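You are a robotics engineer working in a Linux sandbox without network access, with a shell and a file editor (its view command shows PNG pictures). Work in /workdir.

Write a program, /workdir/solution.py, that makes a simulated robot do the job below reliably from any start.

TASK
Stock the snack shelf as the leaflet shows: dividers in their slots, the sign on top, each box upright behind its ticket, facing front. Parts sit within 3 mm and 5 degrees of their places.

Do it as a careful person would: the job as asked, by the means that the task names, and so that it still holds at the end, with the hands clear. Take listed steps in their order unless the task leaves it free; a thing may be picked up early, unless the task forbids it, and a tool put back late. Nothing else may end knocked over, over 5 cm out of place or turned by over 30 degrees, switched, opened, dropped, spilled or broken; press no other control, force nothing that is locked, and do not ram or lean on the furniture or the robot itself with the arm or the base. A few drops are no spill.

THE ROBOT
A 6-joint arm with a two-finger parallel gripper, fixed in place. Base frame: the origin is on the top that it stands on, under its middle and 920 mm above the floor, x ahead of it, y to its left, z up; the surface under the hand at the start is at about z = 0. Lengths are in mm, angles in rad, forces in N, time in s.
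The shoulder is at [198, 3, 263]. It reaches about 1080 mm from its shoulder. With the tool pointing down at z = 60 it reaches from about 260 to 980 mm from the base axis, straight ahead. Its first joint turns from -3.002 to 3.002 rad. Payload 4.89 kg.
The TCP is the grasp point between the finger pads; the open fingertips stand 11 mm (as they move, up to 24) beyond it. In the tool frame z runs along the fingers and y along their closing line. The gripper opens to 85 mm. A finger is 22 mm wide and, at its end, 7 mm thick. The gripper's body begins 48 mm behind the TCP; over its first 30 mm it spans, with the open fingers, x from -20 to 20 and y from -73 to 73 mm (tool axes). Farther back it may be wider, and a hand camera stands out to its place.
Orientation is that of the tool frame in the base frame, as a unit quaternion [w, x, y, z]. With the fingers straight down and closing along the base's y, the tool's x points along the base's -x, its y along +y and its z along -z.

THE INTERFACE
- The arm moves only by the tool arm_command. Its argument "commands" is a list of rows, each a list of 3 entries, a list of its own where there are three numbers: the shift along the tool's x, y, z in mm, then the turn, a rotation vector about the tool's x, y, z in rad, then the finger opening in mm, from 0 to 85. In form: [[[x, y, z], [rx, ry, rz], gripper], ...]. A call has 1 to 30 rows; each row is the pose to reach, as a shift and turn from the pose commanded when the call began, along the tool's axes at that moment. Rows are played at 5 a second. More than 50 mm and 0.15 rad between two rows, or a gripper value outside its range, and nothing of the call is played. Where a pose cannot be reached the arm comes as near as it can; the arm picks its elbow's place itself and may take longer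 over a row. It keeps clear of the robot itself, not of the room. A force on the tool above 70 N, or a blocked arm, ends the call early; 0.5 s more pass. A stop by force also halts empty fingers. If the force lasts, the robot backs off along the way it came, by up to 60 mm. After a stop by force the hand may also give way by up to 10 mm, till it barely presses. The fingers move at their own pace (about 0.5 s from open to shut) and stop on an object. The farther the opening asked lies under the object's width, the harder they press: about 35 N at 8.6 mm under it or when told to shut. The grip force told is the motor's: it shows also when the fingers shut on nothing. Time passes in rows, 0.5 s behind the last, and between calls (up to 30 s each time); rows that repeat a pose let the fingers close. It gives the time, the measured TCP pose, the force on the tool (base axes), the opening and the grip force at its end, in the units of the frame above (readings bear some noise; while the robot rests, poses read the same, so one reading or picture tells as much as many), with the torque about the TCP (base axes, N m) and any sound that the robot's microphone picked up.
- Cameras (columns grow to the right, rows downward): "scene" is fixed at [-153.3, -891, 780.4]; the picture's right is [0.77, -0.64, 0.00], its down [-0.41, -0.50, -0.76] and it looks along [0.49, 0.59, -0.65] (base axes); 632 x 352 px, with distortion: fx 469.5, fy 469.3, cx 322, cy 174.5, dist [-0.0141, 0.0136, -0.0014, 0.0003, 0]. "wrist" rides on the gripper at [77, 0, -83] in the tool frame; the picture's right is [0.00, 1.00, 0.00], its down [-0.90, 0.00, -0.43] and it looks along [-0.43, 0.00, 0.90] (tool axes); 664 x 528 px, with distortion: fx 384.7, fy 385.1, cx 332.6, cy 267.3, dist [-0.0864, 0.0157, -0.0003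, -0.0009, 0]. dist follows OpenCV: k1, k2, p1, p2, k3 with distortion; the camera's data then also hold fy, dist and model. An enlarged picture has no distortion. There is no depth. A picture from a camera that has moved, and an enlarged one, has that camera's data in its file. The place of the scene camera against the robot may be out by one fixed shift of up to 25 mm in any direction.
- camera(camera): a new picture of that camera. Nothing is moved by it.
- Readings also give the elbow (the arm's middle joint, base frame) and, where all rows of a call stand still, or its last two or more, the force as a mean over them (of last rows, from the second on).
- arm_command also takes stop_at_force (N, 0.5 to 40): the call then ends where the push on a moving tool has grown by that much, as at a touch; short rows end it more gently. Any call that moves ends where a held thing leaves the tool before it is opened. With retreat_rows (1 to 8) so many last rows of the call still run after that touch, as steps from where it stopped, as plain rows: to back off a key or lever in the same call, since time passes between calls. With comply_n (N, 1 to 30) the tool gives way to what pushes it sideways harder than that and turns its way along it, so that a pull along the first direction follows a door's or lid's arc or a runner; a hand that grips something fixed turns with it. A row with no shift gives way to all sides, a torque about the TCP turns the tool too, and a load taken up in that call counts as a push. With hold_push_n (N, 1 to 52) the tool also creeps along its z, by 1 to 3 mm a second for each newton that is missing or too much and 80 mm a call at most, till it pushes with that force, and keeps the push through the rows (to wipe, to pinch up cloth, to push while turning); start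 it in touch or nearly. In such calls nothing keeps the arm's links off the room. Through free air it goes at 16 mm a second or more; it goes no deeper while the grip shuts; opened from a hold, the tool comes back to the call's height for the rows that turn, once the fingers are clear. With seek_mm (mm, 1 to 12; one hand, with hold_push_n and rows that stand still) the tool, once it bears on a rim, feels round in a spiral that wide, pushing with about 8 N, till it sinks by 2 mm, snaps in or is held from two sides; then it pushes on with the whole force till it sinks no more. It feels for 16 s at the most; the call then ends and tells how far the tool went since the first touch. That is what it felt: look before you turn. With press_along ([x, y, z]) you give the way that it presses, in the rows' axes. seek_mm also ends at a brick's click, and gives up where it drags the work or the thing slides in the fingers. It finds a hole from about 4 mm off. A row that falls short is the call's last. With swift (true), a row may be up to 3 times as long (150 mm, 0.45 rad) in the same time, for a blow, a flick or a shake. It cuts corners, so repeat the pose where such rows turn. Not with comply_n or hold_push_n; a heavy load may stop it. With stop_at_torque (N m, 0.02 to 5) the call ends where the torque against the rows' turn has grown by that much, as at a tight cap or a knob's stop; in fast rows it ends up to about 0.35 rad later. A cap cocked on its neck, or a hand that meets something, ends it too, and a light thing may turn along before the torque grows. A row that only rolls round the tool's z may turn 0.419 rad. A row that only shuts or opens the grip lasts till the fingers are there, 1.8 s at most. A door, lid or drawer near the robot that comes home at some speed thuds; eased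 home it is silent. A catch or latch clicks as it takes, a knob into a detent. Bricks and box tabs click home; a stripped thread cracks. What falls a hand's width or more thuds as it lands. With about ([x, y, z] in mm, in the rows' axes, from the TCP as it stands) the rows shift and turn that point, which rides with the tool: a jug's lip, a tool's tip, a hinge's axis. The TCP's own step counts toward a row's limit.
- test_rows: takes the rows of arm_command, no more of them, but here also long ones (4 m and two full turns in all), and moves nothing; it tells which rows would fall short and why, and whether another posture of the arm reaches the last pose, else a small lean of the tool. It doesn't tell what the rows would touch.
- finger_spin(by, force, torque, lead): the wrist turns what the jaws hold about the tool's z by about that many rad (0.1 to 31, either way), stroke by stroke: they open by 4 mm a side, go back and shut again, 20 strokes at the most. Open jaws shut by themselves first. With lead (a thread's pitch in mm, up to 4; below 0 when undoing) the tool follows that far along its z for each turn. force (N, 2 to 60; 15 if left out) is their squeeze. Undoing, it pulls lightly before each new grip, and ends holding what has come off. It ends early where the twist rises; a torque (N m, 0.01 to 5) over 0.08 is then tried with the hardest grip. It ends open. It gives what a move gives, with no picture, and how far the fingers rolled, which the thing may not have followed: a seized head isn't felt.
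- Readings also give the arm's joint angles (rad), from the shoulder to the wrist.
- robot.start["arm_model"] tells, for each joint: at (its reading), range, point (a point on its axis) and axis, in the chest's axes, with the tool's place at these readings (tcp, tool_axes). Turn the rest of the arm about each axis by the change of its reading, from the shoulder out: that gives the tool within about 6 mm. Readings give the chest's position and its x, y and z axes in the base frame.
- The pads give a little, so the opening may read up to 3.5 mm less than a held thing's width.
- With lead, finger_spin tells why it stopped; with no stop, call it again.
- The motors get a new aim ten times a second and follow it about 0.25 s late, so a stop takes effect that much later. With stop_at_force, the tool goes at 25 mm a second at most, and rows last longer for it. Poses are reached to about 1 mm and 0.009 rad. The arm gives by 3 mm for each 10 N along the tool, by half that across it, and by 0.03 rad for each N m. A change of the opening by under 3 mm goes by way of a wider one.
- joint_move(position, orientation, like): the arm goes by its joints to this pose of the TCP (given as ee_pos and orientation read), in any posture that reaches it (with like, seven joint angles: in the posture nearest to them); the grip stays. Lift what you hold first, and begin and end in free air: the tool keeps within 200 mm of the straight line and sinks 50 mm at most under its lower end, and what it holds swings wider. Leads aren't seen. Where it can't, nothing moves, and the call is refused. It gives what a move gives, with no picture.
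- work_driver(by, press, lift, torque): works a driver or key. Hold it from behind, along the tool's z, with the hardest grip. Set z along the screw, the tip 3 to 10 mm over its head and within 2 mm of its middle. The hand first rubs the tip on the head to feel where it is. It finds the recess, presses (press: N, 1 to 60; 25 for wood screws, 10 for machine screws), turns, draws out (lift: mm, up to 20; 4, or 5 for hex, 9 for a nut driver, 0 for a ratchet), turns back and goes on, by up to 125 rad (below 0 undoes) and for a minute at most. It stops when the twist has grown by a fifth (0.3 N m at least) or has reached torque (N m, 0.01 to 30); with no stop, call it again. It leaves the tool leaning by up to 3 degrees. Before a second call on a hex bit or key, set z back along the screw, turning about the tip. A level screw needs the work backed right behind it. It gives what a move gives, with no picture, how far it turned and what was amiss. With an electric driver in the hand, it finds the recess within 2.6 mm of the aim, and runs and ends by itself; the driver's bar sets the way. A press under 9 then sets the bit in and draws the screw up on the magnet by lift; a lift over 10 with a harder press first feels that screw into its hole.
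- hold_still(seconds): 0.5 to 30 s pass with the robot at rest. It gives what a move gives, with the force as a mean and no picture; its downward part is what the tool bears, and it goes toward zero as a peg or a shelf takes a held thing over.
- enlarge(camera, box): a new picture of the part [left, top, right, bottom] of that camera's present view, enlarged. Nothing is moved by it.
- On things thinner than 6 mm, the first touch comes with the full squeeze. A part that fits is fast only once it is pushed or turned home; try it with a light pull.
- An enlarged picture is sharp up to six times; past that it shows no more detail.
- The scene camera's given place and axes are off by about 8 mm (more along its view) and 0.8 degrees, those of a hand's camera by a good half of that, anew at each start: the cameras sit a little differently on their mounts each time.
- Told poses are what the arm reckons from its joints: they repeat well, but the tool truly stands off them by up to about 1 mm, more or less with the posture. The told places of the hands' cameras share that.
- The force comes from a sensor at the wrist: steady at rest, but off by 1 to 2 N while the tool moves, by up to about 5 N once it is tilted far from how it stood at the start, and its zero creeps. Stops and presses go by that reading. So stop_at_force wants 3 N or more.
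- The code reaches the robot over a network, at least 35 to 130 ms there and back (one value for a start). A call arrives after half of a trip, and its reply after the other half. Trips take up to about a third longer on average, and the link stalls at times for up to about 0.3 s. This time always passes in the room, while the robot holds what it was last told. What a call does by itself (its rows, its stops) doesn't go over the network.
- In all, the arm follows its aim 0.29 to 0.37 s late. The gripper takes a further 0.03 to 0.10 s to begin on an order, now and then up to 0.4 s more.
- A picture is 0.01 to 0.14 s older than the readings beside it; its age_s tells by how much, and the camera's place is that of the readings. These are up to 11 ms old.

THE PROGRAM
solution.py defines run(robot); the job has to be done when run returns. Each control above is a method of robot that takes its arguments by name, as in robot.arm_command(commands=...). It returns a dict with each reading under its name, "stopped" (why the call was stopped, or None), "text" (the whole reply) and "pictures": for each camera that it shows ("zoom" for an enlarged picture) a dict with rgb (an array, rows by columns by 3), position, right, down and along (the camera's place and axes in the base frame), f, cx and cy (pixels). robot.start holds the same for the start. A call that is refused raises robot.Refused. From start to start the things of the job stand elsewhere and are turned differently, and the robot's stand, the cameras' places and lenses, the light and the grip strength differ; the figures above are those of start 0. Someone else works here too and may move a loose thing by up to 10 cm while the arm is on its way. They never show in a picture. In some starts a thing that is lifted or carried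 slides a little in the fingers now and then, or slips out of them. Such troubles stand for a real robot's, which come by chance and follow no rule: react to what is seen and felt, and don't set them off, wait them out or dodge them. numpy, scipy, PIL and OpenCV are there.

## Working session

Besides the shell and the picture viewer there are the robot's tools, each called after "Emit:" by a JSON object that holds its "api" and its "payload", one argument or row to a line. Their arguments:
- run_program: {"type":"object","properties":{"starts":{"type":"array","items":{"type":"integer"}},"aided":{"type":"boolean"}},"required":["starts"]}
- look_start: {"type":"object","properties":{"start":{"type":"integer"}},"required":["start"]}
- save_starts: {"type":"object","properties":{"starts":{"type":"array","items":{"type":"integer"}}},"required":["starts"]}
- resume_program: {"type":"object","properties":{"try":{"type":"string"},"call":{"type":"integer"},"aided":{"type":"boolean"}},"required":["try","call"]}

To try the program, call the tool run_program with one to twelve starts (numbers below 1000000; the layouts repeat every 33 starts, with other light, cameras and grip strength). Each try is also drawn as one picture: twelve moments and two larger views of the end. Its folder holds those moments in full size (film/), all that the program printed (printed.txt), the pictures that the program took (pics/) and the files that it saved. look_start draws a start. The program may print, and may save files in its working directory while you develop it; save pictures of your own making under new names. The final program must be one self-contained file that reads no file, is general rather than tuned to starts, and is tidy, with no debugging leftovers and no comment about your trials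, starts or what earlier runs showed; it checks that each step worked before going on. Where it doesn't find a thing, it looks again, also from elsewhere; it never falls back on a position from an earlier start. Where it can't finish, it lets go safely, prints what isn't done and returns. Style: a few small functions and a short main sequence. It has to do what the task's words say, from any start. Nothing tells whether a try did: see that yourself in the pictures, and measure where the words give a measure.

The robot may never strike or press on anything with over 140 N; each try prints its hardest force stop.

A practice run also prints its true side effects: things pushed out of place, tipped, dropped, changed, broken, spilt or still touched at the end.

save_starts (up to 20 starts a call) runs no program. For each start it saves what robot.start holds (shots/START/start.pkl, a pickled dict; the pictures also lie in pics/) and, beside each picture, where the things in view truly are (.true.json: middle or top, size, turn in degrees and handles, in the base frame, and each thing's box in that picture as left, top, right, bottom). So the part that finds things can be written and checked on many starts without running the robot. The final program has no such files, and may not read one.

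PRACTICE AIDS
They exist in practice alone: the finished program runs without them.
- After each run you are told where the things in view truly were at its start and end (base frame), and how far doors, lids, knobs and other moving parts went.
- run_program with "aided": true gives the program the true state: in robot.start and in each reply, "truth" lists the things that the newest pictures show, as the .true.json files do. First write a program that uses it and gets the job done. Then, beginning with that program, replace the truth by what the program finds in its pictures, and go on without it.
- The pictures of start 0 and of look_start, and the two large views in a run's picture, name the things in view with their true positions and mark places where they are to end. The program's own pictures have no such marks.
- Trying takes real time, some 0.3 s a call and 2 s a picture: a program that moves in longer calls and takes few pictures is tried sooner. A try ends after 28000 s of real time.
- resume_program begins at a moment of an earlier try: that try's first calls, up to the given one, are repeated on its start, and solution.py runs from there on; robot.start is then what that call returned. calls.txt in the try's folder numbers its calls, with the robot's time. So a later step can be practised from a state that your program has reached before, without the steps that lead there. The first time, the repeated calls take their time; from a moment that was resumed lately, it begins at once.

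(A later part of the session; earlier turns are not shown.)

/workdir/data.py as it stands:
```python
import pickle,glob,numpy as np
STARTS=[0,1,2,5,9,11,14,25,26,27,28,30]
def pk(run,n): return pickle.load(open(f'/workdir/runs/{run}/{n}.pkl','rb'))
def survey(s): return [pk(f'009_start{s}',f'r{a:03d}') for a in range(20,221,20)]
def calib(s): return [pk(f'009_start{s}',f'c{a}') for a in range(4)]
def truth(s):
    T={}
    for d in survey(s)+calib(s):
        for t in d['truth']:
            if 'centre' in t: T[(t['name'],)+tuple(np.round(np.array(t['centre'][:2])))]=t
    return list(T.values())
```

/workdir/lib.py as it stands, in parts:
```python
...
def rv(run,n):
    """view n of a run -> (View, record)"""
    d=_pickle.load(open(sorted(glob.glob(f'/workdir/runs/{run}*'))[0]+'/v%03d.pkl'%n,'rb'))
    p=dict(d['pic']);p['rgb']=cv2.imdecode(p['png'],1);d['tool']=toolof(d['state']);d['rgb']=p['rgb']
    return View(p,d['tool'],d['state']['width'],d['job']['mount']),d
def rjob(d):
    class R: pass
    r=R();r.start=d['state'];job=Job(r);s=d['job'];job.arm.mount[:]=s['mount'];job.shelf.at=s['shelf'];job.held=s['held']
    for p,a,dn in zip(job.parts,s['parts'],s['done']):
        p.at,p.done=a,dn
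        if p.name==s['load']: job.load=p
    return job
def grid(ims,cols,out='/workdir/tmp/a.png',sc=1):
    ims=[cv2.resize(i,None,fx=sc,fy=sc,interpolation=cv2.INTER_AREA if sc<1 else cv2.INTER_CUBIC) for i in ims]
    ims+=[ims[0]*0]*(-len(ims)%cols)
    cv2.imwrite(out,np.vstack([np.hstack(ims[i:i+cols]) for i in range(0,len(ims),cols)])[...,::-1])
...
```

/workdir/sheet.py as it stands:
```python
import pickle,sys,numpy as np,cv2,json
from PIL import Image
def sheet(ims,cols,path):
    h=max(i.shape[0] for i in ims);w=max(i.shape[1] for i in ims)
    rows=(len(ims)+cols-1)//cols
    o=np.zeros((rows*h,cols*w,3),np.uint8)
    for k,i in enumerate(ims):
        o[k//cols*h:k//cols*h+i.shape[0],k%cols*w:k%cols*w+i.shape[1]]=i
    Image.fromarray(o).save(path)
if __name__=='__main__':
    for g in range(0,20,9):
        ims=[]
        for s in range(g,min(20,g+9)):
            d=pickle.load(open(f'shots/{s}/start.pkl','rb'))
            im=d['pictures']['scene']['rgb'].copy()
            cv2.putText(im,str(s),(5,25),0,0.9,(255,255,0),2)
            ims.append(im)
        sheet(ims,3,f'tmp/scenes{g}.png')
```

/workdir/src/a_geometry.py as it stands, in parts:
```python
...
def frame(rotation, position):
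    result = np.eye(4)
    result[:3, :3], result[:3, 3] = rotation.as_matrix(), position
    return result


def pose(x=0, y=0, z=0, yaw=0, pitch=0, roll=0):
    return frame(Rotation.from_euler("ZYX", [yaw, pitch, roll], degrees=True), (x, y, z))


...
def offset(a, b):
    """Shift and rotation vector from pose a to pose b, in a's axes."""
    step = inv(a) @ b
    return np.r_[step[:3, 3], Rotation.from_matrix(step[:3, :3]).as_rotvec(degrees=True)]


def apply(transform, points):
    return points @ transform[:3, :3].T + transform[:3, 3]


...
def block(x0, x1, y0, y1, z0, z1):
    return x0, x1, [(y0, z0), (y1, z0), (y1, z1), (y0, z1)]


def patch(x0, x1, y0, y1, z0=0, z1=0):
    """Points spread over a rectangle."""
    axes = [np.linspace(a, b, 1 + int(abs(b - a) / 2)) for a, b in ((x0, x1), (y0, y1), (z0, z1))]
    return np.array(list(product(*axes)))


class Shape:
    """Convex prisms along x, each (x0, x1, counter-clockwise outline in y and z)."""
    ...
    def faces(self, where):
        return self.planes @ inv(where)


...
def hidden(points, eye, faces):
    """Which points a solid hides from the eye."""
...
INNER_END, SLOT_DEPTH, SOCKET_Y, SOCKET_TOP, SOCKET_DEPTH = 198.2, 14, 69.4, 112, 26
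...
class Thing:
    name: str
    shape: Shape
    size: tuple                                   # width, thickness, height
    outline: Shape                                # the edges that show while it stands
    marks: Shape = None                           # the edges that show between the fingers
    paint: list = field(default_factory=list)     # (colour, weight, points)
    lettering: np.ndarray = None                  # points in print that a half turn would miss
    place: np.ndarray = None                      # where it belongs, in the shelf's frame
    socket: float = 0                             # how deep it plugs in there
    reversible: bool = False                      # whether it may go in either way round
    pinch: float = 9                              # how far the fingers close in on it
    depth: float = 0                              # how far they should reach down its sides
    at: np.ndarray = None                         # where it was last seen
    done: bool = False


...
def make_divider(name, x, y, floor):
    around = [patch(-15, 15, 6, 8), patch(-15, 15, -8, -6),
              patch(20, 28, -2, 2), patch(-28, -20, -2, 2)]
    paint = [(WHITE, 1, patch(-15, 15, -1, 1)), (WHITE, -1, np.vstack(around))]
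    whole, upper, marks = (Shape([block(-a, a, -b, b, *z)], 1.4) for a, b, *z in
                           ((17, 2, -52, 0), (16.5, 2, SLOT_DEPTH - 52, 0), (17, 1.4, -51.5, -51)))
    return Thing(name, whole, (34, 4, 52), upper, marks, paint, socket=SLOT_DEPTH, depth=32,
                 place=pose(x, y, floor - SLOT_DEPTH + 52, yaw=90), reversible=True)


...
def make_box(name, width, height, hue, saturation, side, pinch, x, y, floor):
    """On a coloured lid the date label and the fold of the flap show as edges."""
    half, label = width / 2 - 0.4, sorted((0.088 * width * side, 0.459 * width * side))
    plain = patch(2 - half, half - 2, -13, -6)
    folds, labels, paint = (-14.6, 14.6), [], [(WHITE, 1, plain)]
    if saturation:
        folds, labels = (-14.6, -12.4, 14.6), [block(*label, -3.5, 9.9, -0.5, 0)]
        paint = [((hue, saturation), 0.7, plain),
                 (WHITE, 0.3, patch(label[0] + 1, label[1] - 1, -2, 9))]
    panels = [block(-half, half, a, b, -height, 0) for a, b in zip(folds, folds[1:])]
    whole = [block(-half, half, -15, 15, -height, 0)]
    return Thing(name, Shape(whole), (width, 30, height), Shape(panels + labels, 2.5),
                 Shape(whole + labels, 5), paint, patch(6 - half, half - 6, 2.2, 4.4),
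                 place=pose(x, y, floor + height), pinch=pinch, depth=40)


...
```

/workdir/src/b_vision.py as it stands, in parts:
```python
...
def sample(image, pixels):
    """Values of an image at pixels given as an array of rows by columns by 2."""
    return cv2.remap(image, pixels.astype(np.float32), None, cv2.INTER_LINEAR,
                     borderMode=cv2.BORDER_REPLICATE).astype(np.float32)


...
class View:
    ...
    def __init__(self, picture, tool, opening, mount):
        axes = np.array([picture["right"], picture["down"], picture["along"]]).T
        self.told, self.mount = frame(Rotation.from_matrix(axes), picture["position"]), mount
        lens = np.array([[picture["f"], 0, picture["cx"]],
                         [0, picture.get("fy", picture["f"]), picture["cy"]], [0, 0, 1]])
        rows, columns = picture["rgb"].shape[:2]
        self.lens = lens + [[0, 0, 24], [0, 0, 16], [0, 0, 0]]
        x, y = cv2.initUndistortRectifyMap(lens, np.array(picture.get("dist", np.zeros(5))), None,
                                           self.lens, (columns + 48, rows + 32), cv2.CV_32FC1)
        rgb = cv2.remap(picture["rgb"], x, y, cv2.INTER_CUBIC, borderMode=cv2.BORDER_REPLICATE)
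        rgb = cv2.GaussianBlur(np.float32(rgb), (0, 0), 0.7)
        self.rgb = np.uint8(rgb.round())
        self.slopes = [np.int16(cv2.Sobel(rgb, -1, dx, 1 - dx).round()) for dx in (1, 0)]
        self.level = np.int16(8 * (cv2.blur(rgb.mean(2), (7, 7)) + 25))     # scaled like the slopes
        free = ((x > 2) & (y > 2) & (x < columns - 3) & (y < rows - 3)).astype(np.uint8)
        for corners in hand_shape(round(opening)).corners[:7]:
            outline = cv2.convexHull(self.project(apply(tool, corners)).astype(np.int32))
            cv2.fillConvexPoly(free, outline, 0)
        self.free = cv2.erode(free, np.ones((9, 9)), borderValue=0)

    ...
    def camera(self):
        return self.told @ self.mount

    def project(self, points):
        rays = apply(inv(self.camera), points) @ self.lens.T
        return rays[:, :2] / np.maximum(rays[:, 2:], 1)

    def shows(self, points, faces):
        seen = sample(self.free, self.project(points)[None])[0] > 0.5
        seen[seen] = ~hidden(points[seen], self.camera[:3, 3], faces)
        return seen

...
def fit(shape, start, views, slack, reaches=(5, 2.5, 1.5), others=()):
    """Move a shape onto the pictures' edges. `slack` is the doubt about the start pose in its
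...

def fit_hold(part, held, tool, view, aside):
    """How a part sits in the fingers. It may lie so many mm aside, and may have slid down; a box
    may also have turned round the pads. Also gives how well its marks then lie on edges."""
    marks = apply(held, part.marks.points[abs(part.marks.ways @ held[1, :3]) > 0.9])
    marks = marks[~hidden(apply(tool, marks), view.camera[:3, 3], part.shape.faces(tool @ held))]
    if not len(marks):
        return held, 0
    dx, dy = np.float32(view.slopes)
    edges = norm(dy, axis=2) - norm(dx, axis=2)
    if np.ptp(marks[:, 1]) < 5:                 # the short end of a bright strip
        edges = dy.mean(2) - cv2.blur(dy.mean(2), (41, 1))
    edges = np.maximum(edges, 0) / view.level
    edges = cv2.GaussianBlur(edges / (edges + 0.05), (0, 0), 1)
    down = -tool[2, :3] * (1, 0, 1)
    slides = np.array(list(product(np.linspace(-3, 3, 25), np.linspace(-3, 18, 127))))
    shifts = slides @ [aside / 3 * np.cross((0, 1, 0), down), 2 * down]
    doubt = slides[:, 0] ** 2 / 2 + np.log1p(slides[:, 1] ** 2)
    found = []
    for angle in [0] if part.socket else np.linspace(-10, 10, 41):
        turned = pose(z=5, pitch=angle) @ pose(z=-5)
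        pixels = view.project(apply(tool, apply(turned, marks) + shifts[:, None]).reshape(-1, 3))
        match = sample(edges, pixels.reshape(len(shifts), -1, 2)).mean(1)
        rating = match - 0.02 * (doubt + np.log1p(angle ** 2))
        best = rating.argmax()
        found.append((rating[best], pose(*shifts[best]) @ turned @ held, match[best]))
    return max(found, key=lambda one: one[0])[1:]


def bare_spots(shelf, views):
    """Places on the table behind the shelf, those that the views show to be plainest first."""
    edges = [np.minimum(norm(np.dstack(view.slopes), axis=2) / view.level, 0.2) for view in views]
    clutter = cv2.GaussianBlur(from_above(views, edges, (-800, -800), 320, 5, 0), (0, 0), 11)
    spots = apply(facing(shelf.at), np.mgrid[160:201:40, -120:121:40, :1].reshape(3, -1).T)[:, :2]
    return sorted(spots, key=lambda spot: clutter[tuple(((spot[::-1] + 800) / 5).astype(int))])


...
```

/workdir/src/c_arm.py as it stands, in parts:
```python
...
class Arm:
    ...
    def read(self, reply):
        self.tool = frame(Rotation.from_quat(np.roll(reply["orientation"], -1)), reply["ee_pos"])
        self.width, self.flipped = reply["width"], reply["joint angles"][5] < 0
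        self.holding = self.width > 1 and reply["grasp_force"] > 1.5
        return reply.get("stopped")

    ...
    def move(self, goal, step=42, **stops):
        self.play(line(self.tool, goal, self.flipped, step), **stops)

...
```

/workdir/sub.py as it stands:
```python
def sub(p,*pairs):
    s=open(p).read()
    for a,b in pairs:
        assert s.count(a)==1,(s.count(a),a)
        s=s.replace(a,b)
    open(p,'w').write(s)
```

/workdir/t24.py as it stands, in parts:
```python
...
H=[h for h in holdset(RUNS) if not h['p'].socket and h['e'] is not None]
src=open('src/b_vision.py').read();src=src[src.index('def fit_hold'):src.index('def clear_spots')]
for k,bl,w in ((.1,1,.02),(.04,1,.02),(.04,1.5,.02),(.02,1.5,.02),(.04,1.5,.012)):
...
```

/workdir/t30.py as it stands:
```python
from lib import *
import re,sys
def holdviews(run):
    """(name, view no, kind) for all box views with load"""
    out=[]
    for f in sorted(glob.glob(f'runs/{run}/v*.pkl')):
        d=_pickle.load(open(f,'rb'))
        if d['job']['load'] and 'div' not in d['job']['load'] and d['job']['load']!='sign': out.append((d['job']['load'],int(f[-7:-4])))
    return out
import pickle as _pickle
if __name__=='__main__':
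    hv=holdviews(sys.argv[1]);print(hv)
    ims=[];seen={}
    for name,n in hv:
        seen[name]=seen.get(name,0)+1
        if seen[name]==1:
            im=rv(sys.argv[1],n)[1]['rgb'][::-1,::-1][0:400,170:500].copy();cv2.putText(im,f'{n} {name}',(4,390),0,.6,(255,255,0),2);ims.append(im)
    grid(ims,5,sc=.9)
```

View /workdir/tmp/a.png

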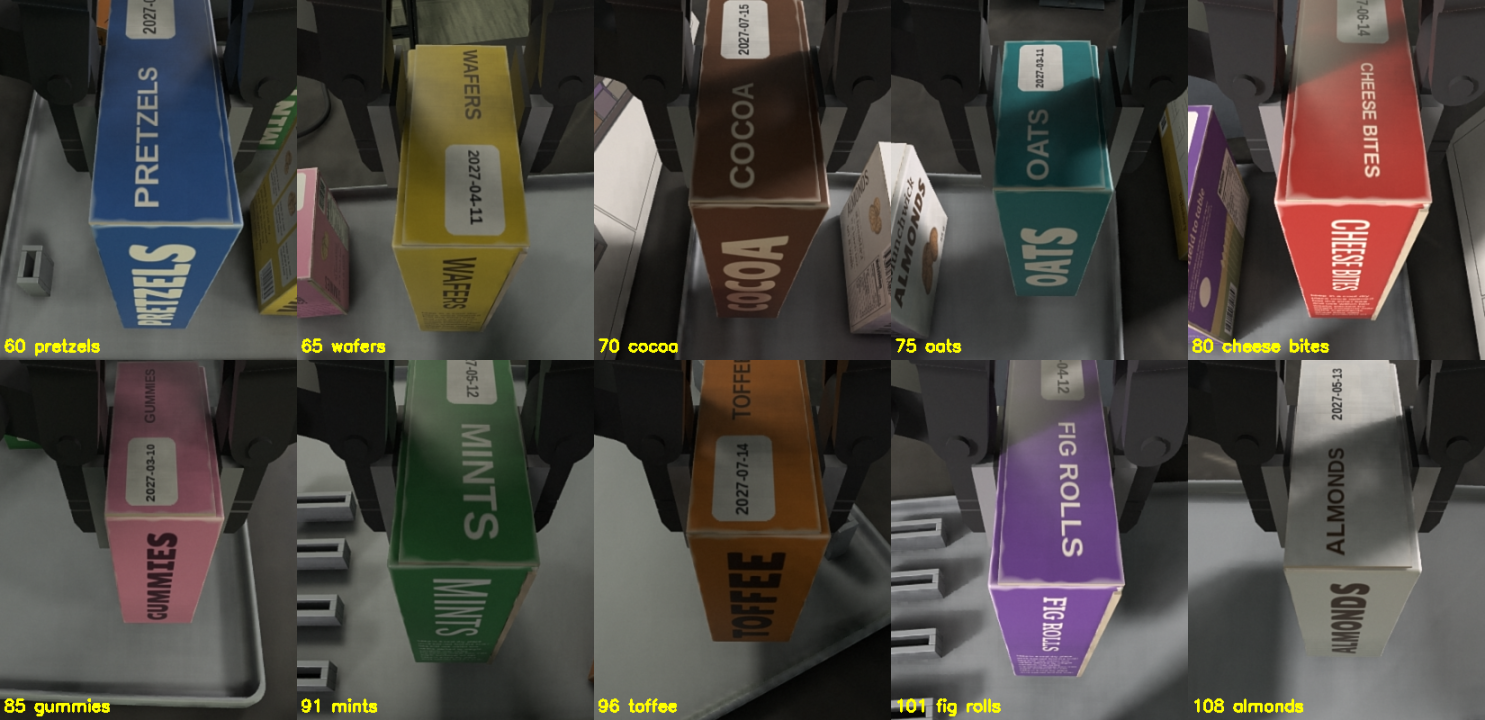

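```bash
cd /workdir && cp -r src tmp/src_v3 && python3 - <<'E'
from sub import sub
import re
s=open('src/b_vision.py').read()
a=s.index('def fit_hold(');b=s.index('def bare_spots(')
new='''def fit_hold(part, held, first, view):
    """How a box sits in the fingers, judged by its print, which sat at `held` in the first view.
    It may have slid down, or turned round the pads. Also gives how well the print then matches."""
    def grain(picture):
        grey = np.log(np.float32(picture.rgb) + 20)
        detail = cv2.GaussianBlur(grey, (0, 0), 2.5) - cv2.GaussianBlur(grey, (0, 0), 8)
        return np.tanh(8 * detail) * picture.free[..., None]

    def moved(move):
        return pose(z=5, pitch=move[2]) @ pose(z=-5) @ held @ pose(move[0], 0, -move[1])

    def matches(moves):
        spots = np.vstack([apply(view.tool @ moved(move), skin) for move in moves])
        seen = sample(image, view.project(spots).reshape(len(moves), -1, 2)).reshape(len(moves), -1)
        return seen @ wanted / (norm(seen, axis=1) + 0.1 * norm(wanted)) / norm(wanted)

    where = first.tool @ held
    skin = part.skin[first.shows(apply(where, part.skin), part.shape.faces(where))]
    wanted = sample(grain(first), first.project(apply(where, skin))[None]).ravel()
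    image = grain(view)
    moves = np.mgrid[-4.5:5:1.5, -6:34:1.5, -21:22:1.5].reshape(3, -1).T
    for step in (0.75, 0.25):
        best = moves[matches(moves).argmax()]
        moves = best + step * np.mgrid[-3:4, -3:4, -3:4].reshape(3, -1).T
    return moved(moves[matches(moves).argmax()]), matches(moves).max()


'''
open('src/b_vision.py','w').write(s[:a]+new+s[b:])
sub('src/b_vision.py',("        self.told, self.mount = frame(Rotation.from_matrix(axes), picture[\"position\"]), mount\n","        self.told = frame(Rotation.from_matrix(axes), picture[\"position\"])\n        self.tool, self.mount = tool, mount\n"))
sub('src/a_geometry.py',
("    marks: Shape = None                           # the edges that show between the fingers\n","    skin: np.ndarray = None                       # points in print that show between the fingers\n"),
("""    whole, upper, marks = (Shape([block(-a, a, -b, b, *z)], 1.4) for a, b, *z in
                           ((17, 2, -52, 0), (16.5, 2, SLOT_DEPTH - 52, 0), (17, 1.4, -51.5, -51)))
    return Thing(name, whole, (34, 4, 52), upper, marks, paint,""","""    whole, upper = (Shape([block(-x, x, -2, 2, -z, 0)], 1.4) for x, z in ((17, 52), (16.5, 52 - SLOT_DEPTH)))
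    return Thing(name, whole, (34, 4, 52), upper, None, paint,"""),
("""    whole = [block(-half, half, -15, 15, -height, 0)]
    return Thing(name, Shape(whole), (width, 30, height), Shape(panels + labels, 2.5),
                 Shape(whole + labels, 5), paint,""","""    whole = Shape([block(-half, half, -15, 15, -height, 0)])
    skin = np.vstack([patch(2 - half, half - 2, -11, 11)]
                     + [patch(x, x, -11, 11, 3 - height, -3) for x in (-half, half)])
    return Thing(name, whole, (width, 30, height), Shape(panels + labels, 2.5),
                 skin, paint,"""))
E
cat > t31.py <<'E'
from t30 import *
for run in sys.argv[1:]:
    first=None;row=[];last=-9
    for name,n in holdviews(run):
        v,d=rv(run,n);j=rjob(d);p=j.load
        tr=[t for t in d['truth'] if name[:3] in t['name'] and 'yaw' in t]
        c=apply(inv(d['tool']),np.array(tr[0]['centre'],float)) if tr else None
        if first is None or name!=first[0] or n!=last+1:
            first=(name,v,j.held,c);row.append('\n '+name[:3]+str(n))
            w,s=fit(p.outline,d['tool']@j.held,[v],(2,.3,.3,0,0,.3));row.append('fit x%.1f s%.2f'%(offset(d['tool']@j.held,w)[0],s))
            if tr: row.append('tx%.1f'%((c-apply(j.held,np.array([0,0,-p.size[2]/2])))@j.held[:3,:3])[0])
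        else:
            t=time.time();h,m=fit_hold(p,first[2],first[1],v);o=offset(first[2],h)
            e=(apply(h,np.array([0,0,-p.size[2]/2]))-apply(first[2],np.array([0,0,-p.size[2]/2])))@first[2][:3,:3]
            tt=(c-first[3])@first[2][:3,:3] if tr and first[3] is not None else np.full(3,np.nan)
            row.append('| %.1f %.1f p%.1f m%.2f (%.0f %.0f t%s)'%(e[0],e[2],o[4],m,tt[0],tt[2],tr[0].get('tilt','') if tr else ''))
        last=n
    print(run,*row,'%.2fs'%(time.time()-t))
E
python3 t31.py 022_start16 022_start19 022_start1
```

```text
022_start16 
 pre60 fit x1.6 s0.71 tx1.1 | -0.4 -0.5 p0.8 m0.58 (-1 0 t0) | 2.6 0.1 p-2.7 m0.52 (0 0 t0) 
 waf65 fit x-1.7 s0.62 tx-2.6 | -4.4 -1.3 p3.5 m0.54 (-1 0 t9) | -3.6 -1.8 p2.0 m0.54 (0 1 t9) 
 coc70 fit x0.4 s0.74 tx-1.0 | 0.1 -0.7 p0.2 m0.73 (1 -1 t9) | 0.5 -0.5 p0.0 m0.51 (1 -0 t9) 
 oat75 fit x-0.8 s0.74 | 0.2 0.0 p0.0 m0.75 (nan nan t) | -0.8 0.5 p0.5 m0.31 (nan nan t) 
 che80 fit x-0.2 s0.70 | -0.2 -1.8 p-1.0 m0.78 (nan nan t) | -3.1 0.1 p6.3 m0.51 (nan nan t) 
 gum85 fit x0.4 s0.54 tx0.2 | 1.1 -1.5 p-0.8 m0.70 (-1 0 t7) | 1.6 -1.7 p-0.5 m0.49 (-1 -0 t7) 
 min91 fit x0.7 s0.60 tx0.6 | -0.4 -0.3 p0.8 m0.55 (0 0 t7) | 0.5 0.2 p0.0 m0.50 (0 -0 t7) 
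 tof96 fit x-0.7 s0.64 tx-0.4 | 1.6 0.3 p-0.5 m0.66 (1 -0 t7) | 1.0 0.5 p0.2 m0.39 (0 -1 t7) 
 fig101 fit x-2.3 s0.55 tx0.0 | -1.2 0.0 p0.8 m0.54 (-1 0 t7) | 0.4 -0.0 p-1.5 m0.51 (-0 1 t7) | -1.3 -0.2 p0.0 m0.54 (-0 0 t10) | -1.8 4.2 p17.0 m0.22 (0 2 t28) 
 alm108 fit x1.9 s0.55 tx-0.7 | 0.3 0.0 p-0.2 m0.80 (-0 1 t7) | 1.0 -1.3 p2.0 m0.79 (-0 0 t7) | 1.0 -1.8 p2.0 m0.79 (-0 -0 t7) | 1.7 -2.7 p4.8 m0.74 (0 0 t6) | 1.5 -2.5 p4.8 m0.74 (1 -0 t6) | 2.7 -4.5 p7.0 m0.74 (-0 1 t6) | 2.5 -4.7 p6.7 m0.71 (-0 1 t7) | 3.2 -6.3 p9.5 m0.70 (0 0 t7) | -0.0 5.1 p22.0 m0.21 (198 -52 t0) | -8.2 -3.1 p23.8 m0.19 (120 -43 t0) | 4.8 -27.4 p-8.2 m0.21 (80 -39 t0) 0.49s
022_start19 
 pre60 fit x1.4 s0.71 tx0.9 | -0.0 -1.0 p0.5 m0.74 (0 -0 t1) | 3.6 -0.1 p-3.7 m0.64 (1 0 t0) 
 waf65 fit x0.4 s0.59 tx-0.8 | 0.1 0.2 p-0.5 m0.75 (1 1 t9) | -0.4 0.0 p0.2 m0.34 (1 1 t8) 
 coc70 fit x0.1 s0.73 tx0.4 | 0.0 -0.2 p0.0 m0.69 (-0 1 t9) | 0.2 -0.2 p0.0 m0.51 (-0 1 t9) 
 oat75 fit x1.1 s0.63 | 0.4 1.0 p1.0 m0.48 (nan nan t) | 1.0 -0.2 p-0.8 m0.44 (nan nan t) 
 che80 fit x0.1 s0.65 | 0.5 -0.2 p-1.0 m0.79 (nan nan t) | 4.1 1.7 p-2.7 m0.59 (nan nan t) 
 gum85 fit x0.2 s0.57 tx0.7 | 3.5 -7.4 p2.0 m0.62 (-1 0 t7) | 5.8 6.8 p-21.5 m0.20 (-1 -0 t7) 
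 min90 fit x-0.7 s0.65 tx-1.5 | -0.1 -0.5 p0.3 m0.82 (0 0 t7) | 2.4 -1.5 p-0.5 m0.50 (1 -1 t7) 
 tof95 fit x-0.9 s0.63 tx-1.1 | 0.3 -0.2 p-0.2 m0.76 (0 -0 t7) | 2.2 -2.0 p-0.8 m0.39 (1 -0 t7) 
 fig100 fit x-3.0 s0.51 tx0.4 | 2.5 1.1 p-2.0 m0.49 (0 0 t7) | 0.9 0.5 p-0.8 m0.44 (0 0 t7) | 1.5 -0.2 p-1.8 m0.54 (1 -0 t10) | -6.3 -1.7 p5.2 m0.49 (1 -0 t7) | -1.1 -0.5 p0.5 m0.54 (0 0 t10) | 4.4 3.1 p-21.5 m0.24 (-2 2 t30) 
 alm109 fit x0.0 s0.33 tx0.6 | 2.2 -4.5 p0.2 m0.54 (-1 -0 t7) | 11.0 -2.4 p-19.0 m0.45 (-0 -0 t7) 0.48s
022_start1 
 pre64 fit x-2.2 s0.72 tx-1.7 | 1.9 -1.5 p-0.2 m0.58 (0 1 t0) | 1.7 -1.0 p0.0 m0.48 (1 0 t0) 
 waf69 fit x0.0 s0.59 tx-1.0 | 0.2 0.8 p-0.8 m0.75 (0 1 t9) | -0.0 2.0 p-0.8 m0.31 (0 1 t9) 
 coc74 fit x0.2 s0.71 tx-0.3 | -0.2 -0.0 p0.2 m0.70 (-0 -0 t9) | -1.6 0.7 p4.8 m0.50 (-2 1 t11) | -1.2 0.7 p4.5 m0.73 (-1 1 t8) | -1.5 0.4 p5.0 m0.48 (-2 1 t9) 
 oat81 fit x0.6 s0.76 | 0.4 -0.8 p0.5 m0.70 (nan nan t) | 6.2 -2.4 p-4.0 m0.41 (nan nan t) 
 che86 fit x0.0 s0.66 | 1.1 -1.0 p-0.8 m0.55 (nan nan t) | 0.1 -0.2 p-0.2 m0.49 (nan nan t) 
 gum91 fit x-0.4 s0.54 tx-1.5 | 1.5 -1.0 p-1.2 m0.73 (0 -0 t7) | 1.1 -0.5 p-0.5 m0.50 (-0 -0 t7) 
 min97 fit x-0.4 s0.70 tx-0.8 | 0.5 -0.2 p0.0 m0.86 (0 -0 t7) | 0.0 0.2 p0.5 m0.87 (0 -0 t7) | 0.3 0.2 p0.5 m0.88 (-0 0 t7) | 0.3 0.2 p1.5 m0.84 (-0 0 t8) | 0.2 0.5 p1.2 m0.86 (-0 -0 t7) | 0.2 0.5 p1.8 m0.88 (-1 1 t8) | 0.2 0.2 p1.8 m0.85 (-1 0 t8) | -0.0 0.2 p2.2 m0.86 (-1 -0 t7) | 0.0 1.0 p2.2 m0.81 (-0 1 t0) | -0.3 1.0 p2.5 m0.83 (-0 0 t0) 
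 tof109 fit x-0.8 s0.66 tx-1.4 | 0.4 0.0 p-0.8 m0.54 (-0 1 t7) | 5.7 2.6 p-12.0 m0.49 (0 0 t7) 
 fig114 fit x-2.9 s0.51 tx0.3 | -1.1 0.0 p1.2 m0.49 (-1 -0 t7) | -6.4 1.3 p6.0 m0.44 (-0 -0 t7) 
 alm119 fit x-0.4 s0.42 tx-0.9 | 0.9 -1.0 p-0.5 m0.50 (0 -0 t6) | 9.0 -3.7 p-17.8 m0.29 (-0 -0 t6) 
 min124 fit x0.5 s0.71 tx0.0 | -0.3 0.0 p0.2 m0.82 (-1 -0 t7) | -0.7 -0.2 p0.8 m0.81 (-1 1 t8) | -0.4 -0.2 p0.8 m0.81 (-1 1 t7) | -0.4 -0.7 p0.8 m0.74 (-1 1 t7) | -0.2 0.0 p0.8 m0.80 (-0 1 t7) | -0.4 -0.2 p1.8 m0.79 (-1 1 t8) | -0.6 -0.2 p1.5 m0.75 (-0 1 t8) | -0.5 -0.2 p2.2 m0.75 (-0 2 t8) | 0.1 0.5 p2.0 m0.88 (0 1 t1) | -0.2 0.0 p2.0 m0.84 (0 1 t1) 
 min136 fit x0.3 s0.70 tx-0.1 | -0.6 -0.2 p0.2 m0.79 (-0 0 t7) | -0.1 -0.0 p0.5 m0.80 (-0 0 t8) | 0.1 -0.0 p0.5 m0.80 (0 -0 t8) | 0.4 -0.3 p0.5 m0.81 (-0 0 t7) | -0.1 -0.0 p0.5 m0.81 (0 0 t7) | -0.3 -0.3 p1.2 m0.74 (-0 1 t8) | -0.3 -0.3 p1.2 m0.77 (-0 0 t8) | -0.1 -0.0 p1.5 m0.80 (-0 1 t7) | -0.1 -0.8 p1.5 m0.78 (0 0 t1) | -0.1 -0.5 p1.5 m0.83 (-0 -0 t1) 0.49s
```

```bash
cd /workdir && python3 - <<'E'
from sub import sub
sub('src/b_vision.py',("apply(view.tool @ moved(move), skin)","apply(first.tool @ moved(move), skin)"),("sample(image, view.project(spots)","sample(image, first.project(spots)"))
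E
python3 t31.py 022_start16 022_start19 022_start1 | cut -c1-420
python3 - <<'E'
from lib import *
for n in range(60,70):
    v,d=rv('022_start16',n);print(offset(d['tool'],v.told), d['pic'].get('age_s'))
print(d['state'].keys())
E
```

```text
022_start16 
 pre60 fit x1.6 s0.71 tx1.1 | -0.3 -0.2 p0.5 m0.62 (-1 0 t0) | 2.4 0.6 p-2.7 m0.52 (0 0 t0) 
 waf65 fit x-1.7 s0.62 tx-2.6 | -4.4 -1.5 p3.5 m0.54 (-1 0 t9) | -3.3 -1.4 p2.2 m0.54 (0 1 t9) 
 coc70 fit x0.4 s0.74 tx-1.0 | 0.0 0.0 p0.0 m0.73 (1 -1 t9) | 0.2 -0.2 p0.0 m0.50 (1 -0 t9) 
 oat75 fit x-0.8 s0.74 | 0.2 -0.5 p0.0 m0.78 (nan nan t) | -0.6 0.3 p0.5 m0.30 (nan nan t) 
 che80 fit x-0.2 s0.70 | 0.1 -1.0 p-0.8 m0.80 (nan nan t) | -3.1 -0.1 p6.3 m0.52 (nan nan t) 
 gum85 fit x0.4 s0.54 tx0.2 | 1.1 -1.0 p-0.8 m0.71 (-1 0 t7) | 0.2 -0.5 p0.5 m0.49 (-1 -0 t7) 
 min91 fit x0.7 s0.60 tx0.6 | -0.3 -0.3 p0.2 m0.59 (0 0 t7) | -0.1 -0.3 p0.2 m0.51 (0 -0 t7) 
 tof96 fit x-0.7 s0.64 tx-0.4 | 0.4 0.0 p-0.5 m0.71 (1 -0 t7) | 0.2 -0.0 p0.2 m0.40 (0 -1 t7) 
 fig101 fit x-2.3 s0.55 tx0.0 | -0.7 -0.2 p0.8 m0.53 (-1 0 t7) | 0.7 -0.3 p-1.5 m0.52 (-0 1 t7) | 0.7 -0.3 p-1.5 m0.51 (-0 0 t10) | -1.3 5.6 p18.0 m0.21 (0 2 t28) 
 alm108 fit x1.9 s0.55 tx-0.7 | 0.3 -0.2 p-0.2 m0.81 (-0 1 t7) | 1.0 -1.6 p2.0 m0.78 (-0 0 t7) | 1.0 -1.6 p2.0 m0.79 (-0 -0 t7) | 1.9 -3.3 p5.0 m0.75 (0 0 t6) | 2.2 -4.3 p5.2 m0.75 (1 -0 t6) | 2.6 -5.0 p7.0 m0.74 (-0 1 t6) | 2.6 -5.0 p7.0 m0.73 (-0 1 t7) | 3.1 -6.0 p9.2 m0.70 (0 0 t7) | -0.6 5.1 p20.5 m0.20 (198 -52 t0) | -5.7 -5.3 p24.0 m0.18 (120 -43 t0) | 4.5 -26.7 p-8.8 m0.22 (80 -39 t0) 0.48s
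022_start19 
 pre60 fit x1.4 s0.71 tx0.9 | -0.1 -0.2 p0.2 m0.79 (0 -0 t1) | 3.9 -0.3 p-3.7 m0.65 (1 0 t0) 
 waf65 fit x0.4 s0.59 tx-0.8 | 0.3 0.0 p-0.5 m0.77 (1 1 t9) | 0.2 0.0 p0.0 m0.34 (1 1 t8) 
 coc70 fit x0.1 s0.73 tx0.4 | 0.0 0.0 p0.0 m0.71 (-0 1 t9) | 0.2 -0.2 p0.0 m0.54 (-0 1 t9) 
 oat75 fit x1.1 s0.63 | -0.9 -0.5 p1.0 m0.56 (nan nan t) | -0.0 -1.0 p-0.8 m0.48 (nan nan t) 
 che80 fit x0.1 s0.65 | 0.9 0.5 p-0.8 m0.79 (nan nan t) | 4.3 1.9 p-2.7 m0.59 (nan nan t) 
 gum85 fit x0.2 s0.57 tx0.7 | 1.0 -1.5 p0.0 m0.78 (-1 0 t7) | 0.7 -2.3 p1.5 m0.40 (-1 -0 t7) 
 min90 fit x-0.7 s0.65 tx-1.5 | 0.0 0.0 p0.0 m0.83 (0 0 t7) | 2.1 -1.0 p-0.2 m0.50 (1 -1 t7) 
 tof95 fit x-0.9 s0.63 tx-1.1 | 0.3 -0.2 p-0.2 m0.78 (0 -0 t7) | 2.7 -1.7 p-1.0 m0.39 (1 -0 t7) 
 fig100 fit x-3.0 s0.51 tx0.4 | -1.4 0.0 p1.5 m0.50 (0 0 t7) | 0.4 0.3 p-0.5 m0.46 (0 0 t7) | -1.2 -0.5 p0.8 m0.55 (1 -0 t10) | 0.7 0.5 p-0.8 m0.51 (1 -0 t7) | -1.2 -0.5 p0.8 m0.55 (0 0 t10) | 4.3 2.7 p-21.5 m0.23 (-2 2 t30) 
 alm109 fit x0.0 s0.33 tx0.6 | 1.5 -2.5 p0.0 m0.55 (-1 -0 t7) | 11.1 -2.4 p-19.2 m0.45 (-0 -0 t7) 0.66s
022_start1 
 pre64 fit x-2.2 s0.72 tx-1.7 | 0.2 -0.5 p0.0 m0.80 (0 1 t0) | 0.1 -0.5 p0.3 m0.63 (1 0 t0) 
 waf69 fit x0.0 s0.59 tx-1.0 | 0.3 0.0 p-0.5 m0.75 (0 1 t9) | -0.0 1.3 p-0.8 m0.32 (0 1 t9) 
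 coc74 fit x0.2 s0.71 tx-0.3 | -0.2 -0.0 p0.2 m0.73 (-0 -0 t9) | -1.6 0.5 p4.8 m0.52 (-2 1 t11) | -1.5 0.4 p4.5 m0.73 (-1 1 t8) | -1.4 0.4 p4.8 m0.53 (-2 1 t9) 
 oat81 fit x0.6 s0.76 | 0.2 -0.8 p0.5 m0.70 (nan nan t) | 5.5 -2.2 p-4.0 m0.41 (nan nan t) 
 che86 fit x0.0 s0.66 | 0.3 -0.2 p-0.5 m0.60 (nan nan t) | -0.2 0.0 p0.0 m0.51 (nan nan t) 
 gum91 fit x-0.4 s0.54 tx-1.5 | 1.5 -1.0 p-1.5 m0.73 (0 -0 t7) | 0.8 -0.5 p-0.5 m0.50 (-0 -0 t7) 
 min97 fit x-0.4 s0.70 tx-0.8 | 0.0 0.0 p0.0 m0.89 (0 -0 t7) | 0.1 -0.0 p0.2 m0.89 (0 -0 t7) | 0.0 -0.0 p0.5 m0.88 (-0 0 t7) | -0.1 0.2 p1.2 m0.88 (-0 0 t8) | -0.1 0.2 p1.2 m0.88 (-0 -0 t7) | -0.0 0.2 p1.8 m0.88 (-1 1 t8) | -0.0 0.2 p1.8 m0.88 (-1 0 t8) | -0.3 0.2 p2.2 m0.88 (-1 -0 t7) | -0.5 0.8 p2.2 m0.82 (-0 1 t0) | -0.4 0.5 p2.5 m0.83 (-0 0 t0) 
 tof109 fit x-0.8 s0.66 tx-1.4 | 0.4 0.0 p-0.8 m0.61 (-0 1 t7) | 5.1 3.2 p-11.7 m0.48 (0 0 t7) 
 fig114 fit x-2.9 s0.51 tx0.3 | -1.2 0.3 p1.5 m0.53 (-1 -0 t7) | 0.7 0.5 p-1.5 m0.45 (-0 -0 t7) 
 alm119 fit x-0.4 s0.42 tx-0.9 | 1.2 -2.5 p0.0 m0.56 (0 -0 t6) | 5.7 -4.3 p-12.5 m0.31 (-0 -0 t6) 
 min124 fit x0.5 s0.71 tx0.0 | -0.3 -0.2 p0.2 m0.82 (-1 -0 t7) | -0.4 -0.2 p0.8 m0.80 (-1 1 t8) | -0.4 -0.2 p0.8 m0.80 (-1 1 t7) | -0.2 0.0 p1.0 m0.80 (-1 1 t7) | -0.2 -0.2 p0.8 m0.80 (-0 1 t7) | -0.4 -0.2 p1.8 m0.78 (-1 1 t8) | -0.4 -0.5 p1.5 m0.78 (-0 1 t8) | -0.3 0.0 p2.2 m0.78 (-0 2 t8) | 0.1 -0.0 p1.8 m0.86 (0 1 t1) | -0.2 0.0 p2.0 m0.86 (0 1 t1) 
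 min136 fit x0.3 s0.70 tx-0.1 | -0.3 -0.2 p0.2 m0.81 (-0 0 t7) | -0.1 -0.0 p0.5 m0.81 (-0 0 t8) | -0.1 -0.0 p0.5 m0.81 (0 -0 t8) | -0.1 -0.0 p0.5 m0.81 (-0 0 t7) | -0.1 -0.0 p0.5 m0.81 (0 0 t7) | -0.3 -0.3 p1.2 m0.79 (-0 1 t8) | -0.3 -0.3 p1.2 m0.80 (-0 0 t8) | -0.2 -0.0 p1.8 m0.80 (-0 1 t7) | 0.2 0.2 p1.5 m0.88 (0 0 t1) | -0.1 -0.0 p1.5 m0.88 (-0 -0 t1) 0.67s
[ 76.7   -0.33 -83.68 -20.11 -20.04  88.35] 0.015
[ 76.44  -0.66 -83.59 -19.99 -19.95  88.37] 0.017
[ 76.29  -0.35 -83.39 -20.01 -19.95  88.37] 0.038
[ 76.4   -0.43 -83.59 -20.   -19.93  88.38] 0.044
[ 77.07   0.15 -83.5  -19.95 -19.89  88.32] 0.026
[ 77.35   0.31 -83.34 -19.93 -20.01  88.46] 0.019
[ 77.39   0.39 -83.52 -19.9  -20.07  88.45] 0.024
[ 77.35   0.26 -83.68 -19.98 -19.98  88.39] 0.046
[ 77.35   0.4  -83.28 -19.94 -19.98  88.35] 0.037
[ 76.53  -0.36 -83.51 -20.06 -19.99  88.31] 0.037
dict_keys(['stopped', 'text', 'clock', 'ee_pos', 'orientation', 'contact_force', 'ft_torque', 'width', 'grasp_force', 'joint angles', 'elbow', "joints allow a turn about the tool's z of", 'chest position', 'chest axes'])
```

```bash
cd /workdir && cat > t32.py <<'E'
from lib import *
def grain(picture):
    grey = np.log(np.float32(picture.rgb) + 20)
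    detail = cv2.GaussianBlur(grey, (0, 0), 2.5) - cv2.GaussianBlur(grey, (0, 0), 8)
    return np.tanh(8 * detail) * picture.free[..., None]
A=[];B=[]
for run,a,b in [('022_start1',109,111),('022_start19',109,111),('022_start16',60,62),('022_start16',65,67)]:
    for n in (a,b):
        v,d=rv(run,n);A.append(v.rgb[::-1,::-1][0:420,230:490]);B.append(np.uint8(128+120*grain(v))[::-1,::-1][0:420,230:490])
grid(A+B,8,sc=.75)
E
python3 t32.py
```

```text
(no output)
```

View /workdir/tmp/a.png

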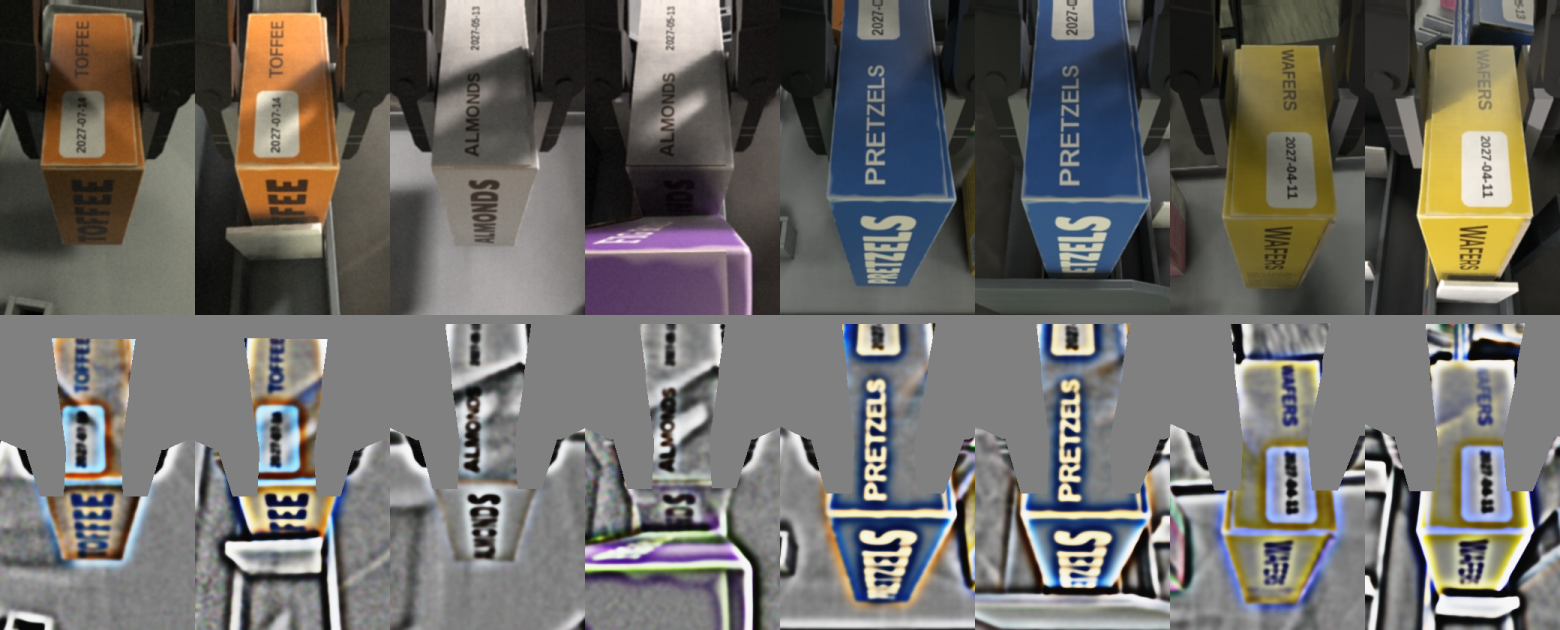

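```bash
cd /workdir && python3 - <<'E'
s=open('src/b_vision.py').read()
a=s.index('def fit_hold(');b=s.index('def bare_spots(')
new='''def print_marks(view):
    """Pixels and descriptors of small marks in the strip of a view between the fingers."""
    grey = np.log(view.rgb.mean(2, np.float32) + 20)
    detail = np.tanh(6 * (grey - cv2.GaussianBlur(grey, (0, 0), 5)))
    strip = abs(np.indices(grey.shape)[1] - view.lens[0, 2]) < 110
    marks, looks = cv2.SIFT_create(nOctaveLayers=5).detectAndCompute(np.uint8(128 + 127 * detail),
                                                                      np.uint8(strip))
    return np.array([mark.pt for mark in marks]), looks


def fit_hold(part, held, first, view):
    """How a box sits in the fingers, judged by its print, which sat at `held` in the first view.
    It may have slid down, or turned round the pads. Also gives how many marks bear that out."""
    def moved(move):
        return pose(z=5, pitch=move[2]) @ pose(z=-5) @ held @ pose(move[0], 0, -move[1])

    def misses(move):
        return (first.project(apply(first.tool @ moved(move), points)) - pixels).ravel()

    (before, looks), (after, new_looks) = print_marks(first), print_marks(view)
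    pairs = [(a.queryIdx, a.trainIdx) for a, b in cv2.BFMatcher().knnMatch(looks, new_looks, k=2)
             if a.distance < 0.8 * b.distance]
    before, after = (pixels[index] for pixels, index in zip((before, after), np.transpose(pairs)))
    where = first.tool @ held
    skin = part.skin[~hidden(apply(where, part.skin), first.camera[:3, 3], part.shape.faces(where))]
    apart = before[:, None] - first.project(apply(where, skin))
    nearest, on_box = norm(apart, axis=2).argmin(1), norm(apart, axis=2).min(1) < 8
    points, pixels = skin[nearest][on_box], (after - apart[range(len(apart)), nearest])[on_box]
    if len(points) < 3:
        return held, 0
    fits = [least_squares(misses, (0, slide, 0), loss="cauchy") for slide in (0, 10, 20)]
    best = min(fits, key=lambda one: one.cost)
    return moved(best.x), (norm(best.fun.reshape(-1, 2), axis=1) < 2).sum()


'''
open('src/b_vision.py','w').write(s[:a]+new+s[b:])
E
sed -i 's/m%.2f/m%d/' t31.py; python3 t31.py 022_start16 022_start19 022_start1 | cut -c1-420
```

```text
022_start16 
 pre60 fit x1.6 s0.71 tx1.1 | -0.0 0.0 p0.0 m202 (-1 0 t0) | 0.2 -0.0 p-0.3 m166 (0 0 t0) 
 waf65 fit x-1.7 s0.62 tx-2.6 | -0.0 -0.0 p-0.0 m173 (-1 0 t9) | 0.3 0.2 p-0.5 m155 (0 1 t9) 
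 coc70 fit x0.4 s0.74 tx-1.0 | -0.0 0.0 p0.0 m118 (1 -1 t9) | 0.1 -0.1 p0.2 m90 (1 -0 t9) 
 oat75 fit x-0.8 s0.74 | -0.0 0.0 p0.0 m120 (nan nan t) | 0.0 -0.0 p0.0 m86 (nan nan t) 
 che80 fit x-0.2 s0.70 | -0.0 -0.0 p-0.0 m249 (nan nan t) | 0.1 0.1 p-0.1 m200 (nan nan t) 
 gum85 fit x0.4 s0.54 tx0.2 | 0.0 0.0 p0.0 m138 (-1 0 t7) | 0.1 -0.0 p0.0 m102 (-1 -0 t7) 
 min91 fit x0.7 s0.60 tx0.6 | 0.0 0.0 p0.0 m145 (0 0 t7) | 0.2 0.1 p0.3 m98 (0 -0 t7) 
 tof96 fit x-0.7 s0.64 tx-0.4 | 0.0 -0.0 p-0.0 m173 (1 -0 t7) | 0.2 -0.0 p0.4 m91 (0 -1 t7) 
 fig101 fit x-2.3 s0.55 tx0.0 | -0.0 -0.0 p0.0 m179 (-1 0 t7) | 0.0 0.1 p-0.6 m135 (-0 1 t7) | 0.0 0.1 p-0.5 m141 (-0 0 t10) | 3.7 1.4 p16.0 m9 (0 2 t28) 
 alm108 fit x1.9 s0.55 tx-0.7 | -0.0 0.0 p-0.0 m158 (-0 1 t7) | 0.5 -0.3 p1.6 m95 (-0 0 t7) | 0.4 -0.3 p1.6 m93 (-0 -0 t7) | 1.2 -0.8 p3.5 m68 (0 0 t6) | 1.2 -0.8 p3.5 m76 (1 -0 t6) | 1.6 -1.0 p4.7 m79 (-0 1 t6) | 1.4 -0.9 p4.8 m76 (-0 1 t7) | 1.7 -1.0 p6.3 m59 (0 0 t7) | -16.1 3.0 p7.3 m0 (198 -52 t0) | -0.8 -11.9 p4.0 m0 (120 -43 t0) | -11.5 -4.2 p9.2 m0 (80 -39 t0) 0.18s
022_start19 
 pre60 fit x1.4 s0.71 tx0.9 | 0.0 -0.0 p-0.0 m173 (0 -0 t1) | 0.0 0.0 p-0.2 m146 (1 0 t0) 
 waf65 fit x0.4 s0.59 tx-0.8 | 0.0 -0.0 p-0.0 m141 (1 1 t9) | -0.1 0.3 p-0.3 m80 (1 1 t8) 
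 coc70 fit x0.1 s0.73 tx0.4 | -0.0 0.0 p-0.0 m107 (-0 1 t9) | 0.2 -0.1 p-0.1 m77 (-0 1 t9) 
 oat75 fit x1.1 s0.63 | 0.0 0.1 p0.1 m88 (nan nan t) | 0.0 -0.0 p0.0 m76 (nan nan t) 
 che80 fit x0.1 s0.65 | -0.0 0.0 p0.0 m216 (nan nan t) | 0.0 0.0 p-0.0 m200 (nan nan t) 
 gum85 fit x0.2 s0.57 tx0.7 | 0.0 -0.0 p-0.0 m100 (-1 0 t7) | 0.1 -0.0 p-0.0 m58 (-1 -0 t7) 
 min90 fit x-0.7 s0.65 tx-1.5 | 0.0 -0.0 p-0.0 m123 (0 0 t7) | -0.2 0.2 p0.4 m76 (1 -1 t7) 
 tof95 fit x-0.9 s0.63 tx-1.1 | 0.0 -0.0 p-0.0 m145 (0 -0 t7) | -0.8 0.5 p0.8 m76 (1 -0 t7) 
 fig100 fit x-3.0 s0.51 tx0.4 | -0.0 -0.0 p-0.0 m147 (0 0 t7) | -0.1 -0.1 p-0.1 m98 (0 0 t7) | -0.0 -0.0 p-0.2 m142 (1 -0 t10) | -0.0 -0.0 p-0.2 m108 (1 -0 t7) | -0.0 -0.0 p-0.2 m134 (0 0 t10) | 1.2 -6.7 p4.0 m0 (-2 2 t30) 
 alm109 fit x0.0 s0.33 tx0.6 | 0.0 -0.0 p-0.0 m127 (-1 -0 t7) | 0.1 -0.0 p-0.1 m84 (-0 -0 t7) 0.24s
022_start1 
 pre64 fit x-2.2 s0.72 tx-1.7 | -0.0 -0.0 p0.0 m176 (0 1 t0) | -0.0 0.0 p0.1 m161 (1 0 t0) 
 waf69 fit x0.0 s0.59 tx-1.0 | 0.0 -0.0 p0.0 m143 (0 1 t9) | 0.0 0.1 p-0.2 m98 (0 1 t9) 
 coc74 fit x0.2 s0.71 tx-0.3 | -0.0 0.0 p0.0 m106 (-0 -0 t9) | -1.6 0.6 p4.6 m47 (-2 1 t11) | -1.6 0.6 p4.6 m65 (-1 1 t8) | -2.1 0.9 p5.0 m53 (-2 1 t9) 
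 oat81 fit x0.6 s0.76 | -0.0 0.0 p-0.0 m92 (nan nan t) | -0.1 0.1 p0.1 m69 (nan nan t) 
 che86 fit x0.0 s0.66 | 0.0 -0.0 p-0.0 m169 (nan nan t) | 0.0 0.0 p-0.3 m156 (nan nan t) 
 gum91 fit x-0.4 s0.54 tx-1.5 | 0.0 -0.1 p0.1 m116 (0 -0 t7) | -0.2 0.2 p0.4 m82 (-0 -0 t7) 
 min97 fit x-0.4 s0.70 tx-0.8 | 0.0 -0.0 p-0.0 m148 (0 -0 t7) | -0.0 0.1 p0.4 m130 (0 -0 t7) | -0.0 0.1 p0.4 m139 (-0 0 t7) | -0.1 0.4 p1.3 m133 (-0 0 t8) | -0.1 0.4 p1.3 m132 (-0 -0 t7) | -0.2 0.4 p1.8 m122 (-1 1 t8) | -0.2 0.4 p1.8 m127 (-1 0 t8) | -0.2 0.5 p2.0 m128 (-1 -0 t7) | -0.2 0.5 p2.0 m121 (-0 1 t0) | -0.2 0.5 p2.1 m141 (-0 0 t0) 
 tof109 fit x-0.8 s0.66 tx-1.4 | 0.0 -0.0 p0.0 m113 (-0 1 t7) | -0.3 0.3 p0.2 m108 (0 0 t7) 
 fig114 fit x-2.9 s0.51 tx0.3 | -0.0 0.0 p0.0 m141 (-1 -0 t7) | -0.2 -0.1 p-1.0 m105 (-0 -0 t7) 
 alm119 fit x-0.4 s0.42 tx-0.9 | -0.0 0.0 p0.0 m121 (0 -0 t6) | -1.0 0.7 p0.8 m71 (-0 -0 t6) 
 min124 fit x0.5 s0.71 tx0.0 | -0.0 -0.0 p0.0 m137 (-1 -0 t7) | 0.0 0.2 p0.5 m117 (-1 1 t8) | 0.1 0.2 p0.5 m121 (-1 1 t7) | 0.1 0.3 p0.7 m120 (-1 1 t7) | 0.1 0.3 p0.8 m108 (-0 1 t7) | 0.2 0.5 p1.6 m91 (-1 1 t8) | 0.2 0.5 p1.6 m97 (-0 1 t8) | 0.2 0.5 p2.0 m92 (-0 2 t8) | 0.3 0.6 p2.0 m116 (0 1 t1) | 0.2 0.6 p1.9 m117 (0 1 t1) 
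 min136 fit x0.3 s0.70 tx-0.1 | 0.0 0.0 p-0.0 m129 (-0 0 t7) | 0.0 0.0 p0.4 m120 (-0 0 t8) | 0.0 0.0 p0.4 m117 (0 -0 t8) | 0.0 0.0 p0.4 m124 (-0 0 t7) | 0.0 0.0 p0.4 m126 (0 0 t7) | 0.1 0.2 p1.2 m118 (-0 1 t8) | 0.1 0.2 p1.2 m100 (-0 0 t8) | 0.1 0.3 p1.6 m120 (-0 1 t7) | 0.2 0.3 p1.6 m131 (0 0 t1) | 0.1 0.3 p1.6 m109 (-0 -0 t1) 0.37s
```

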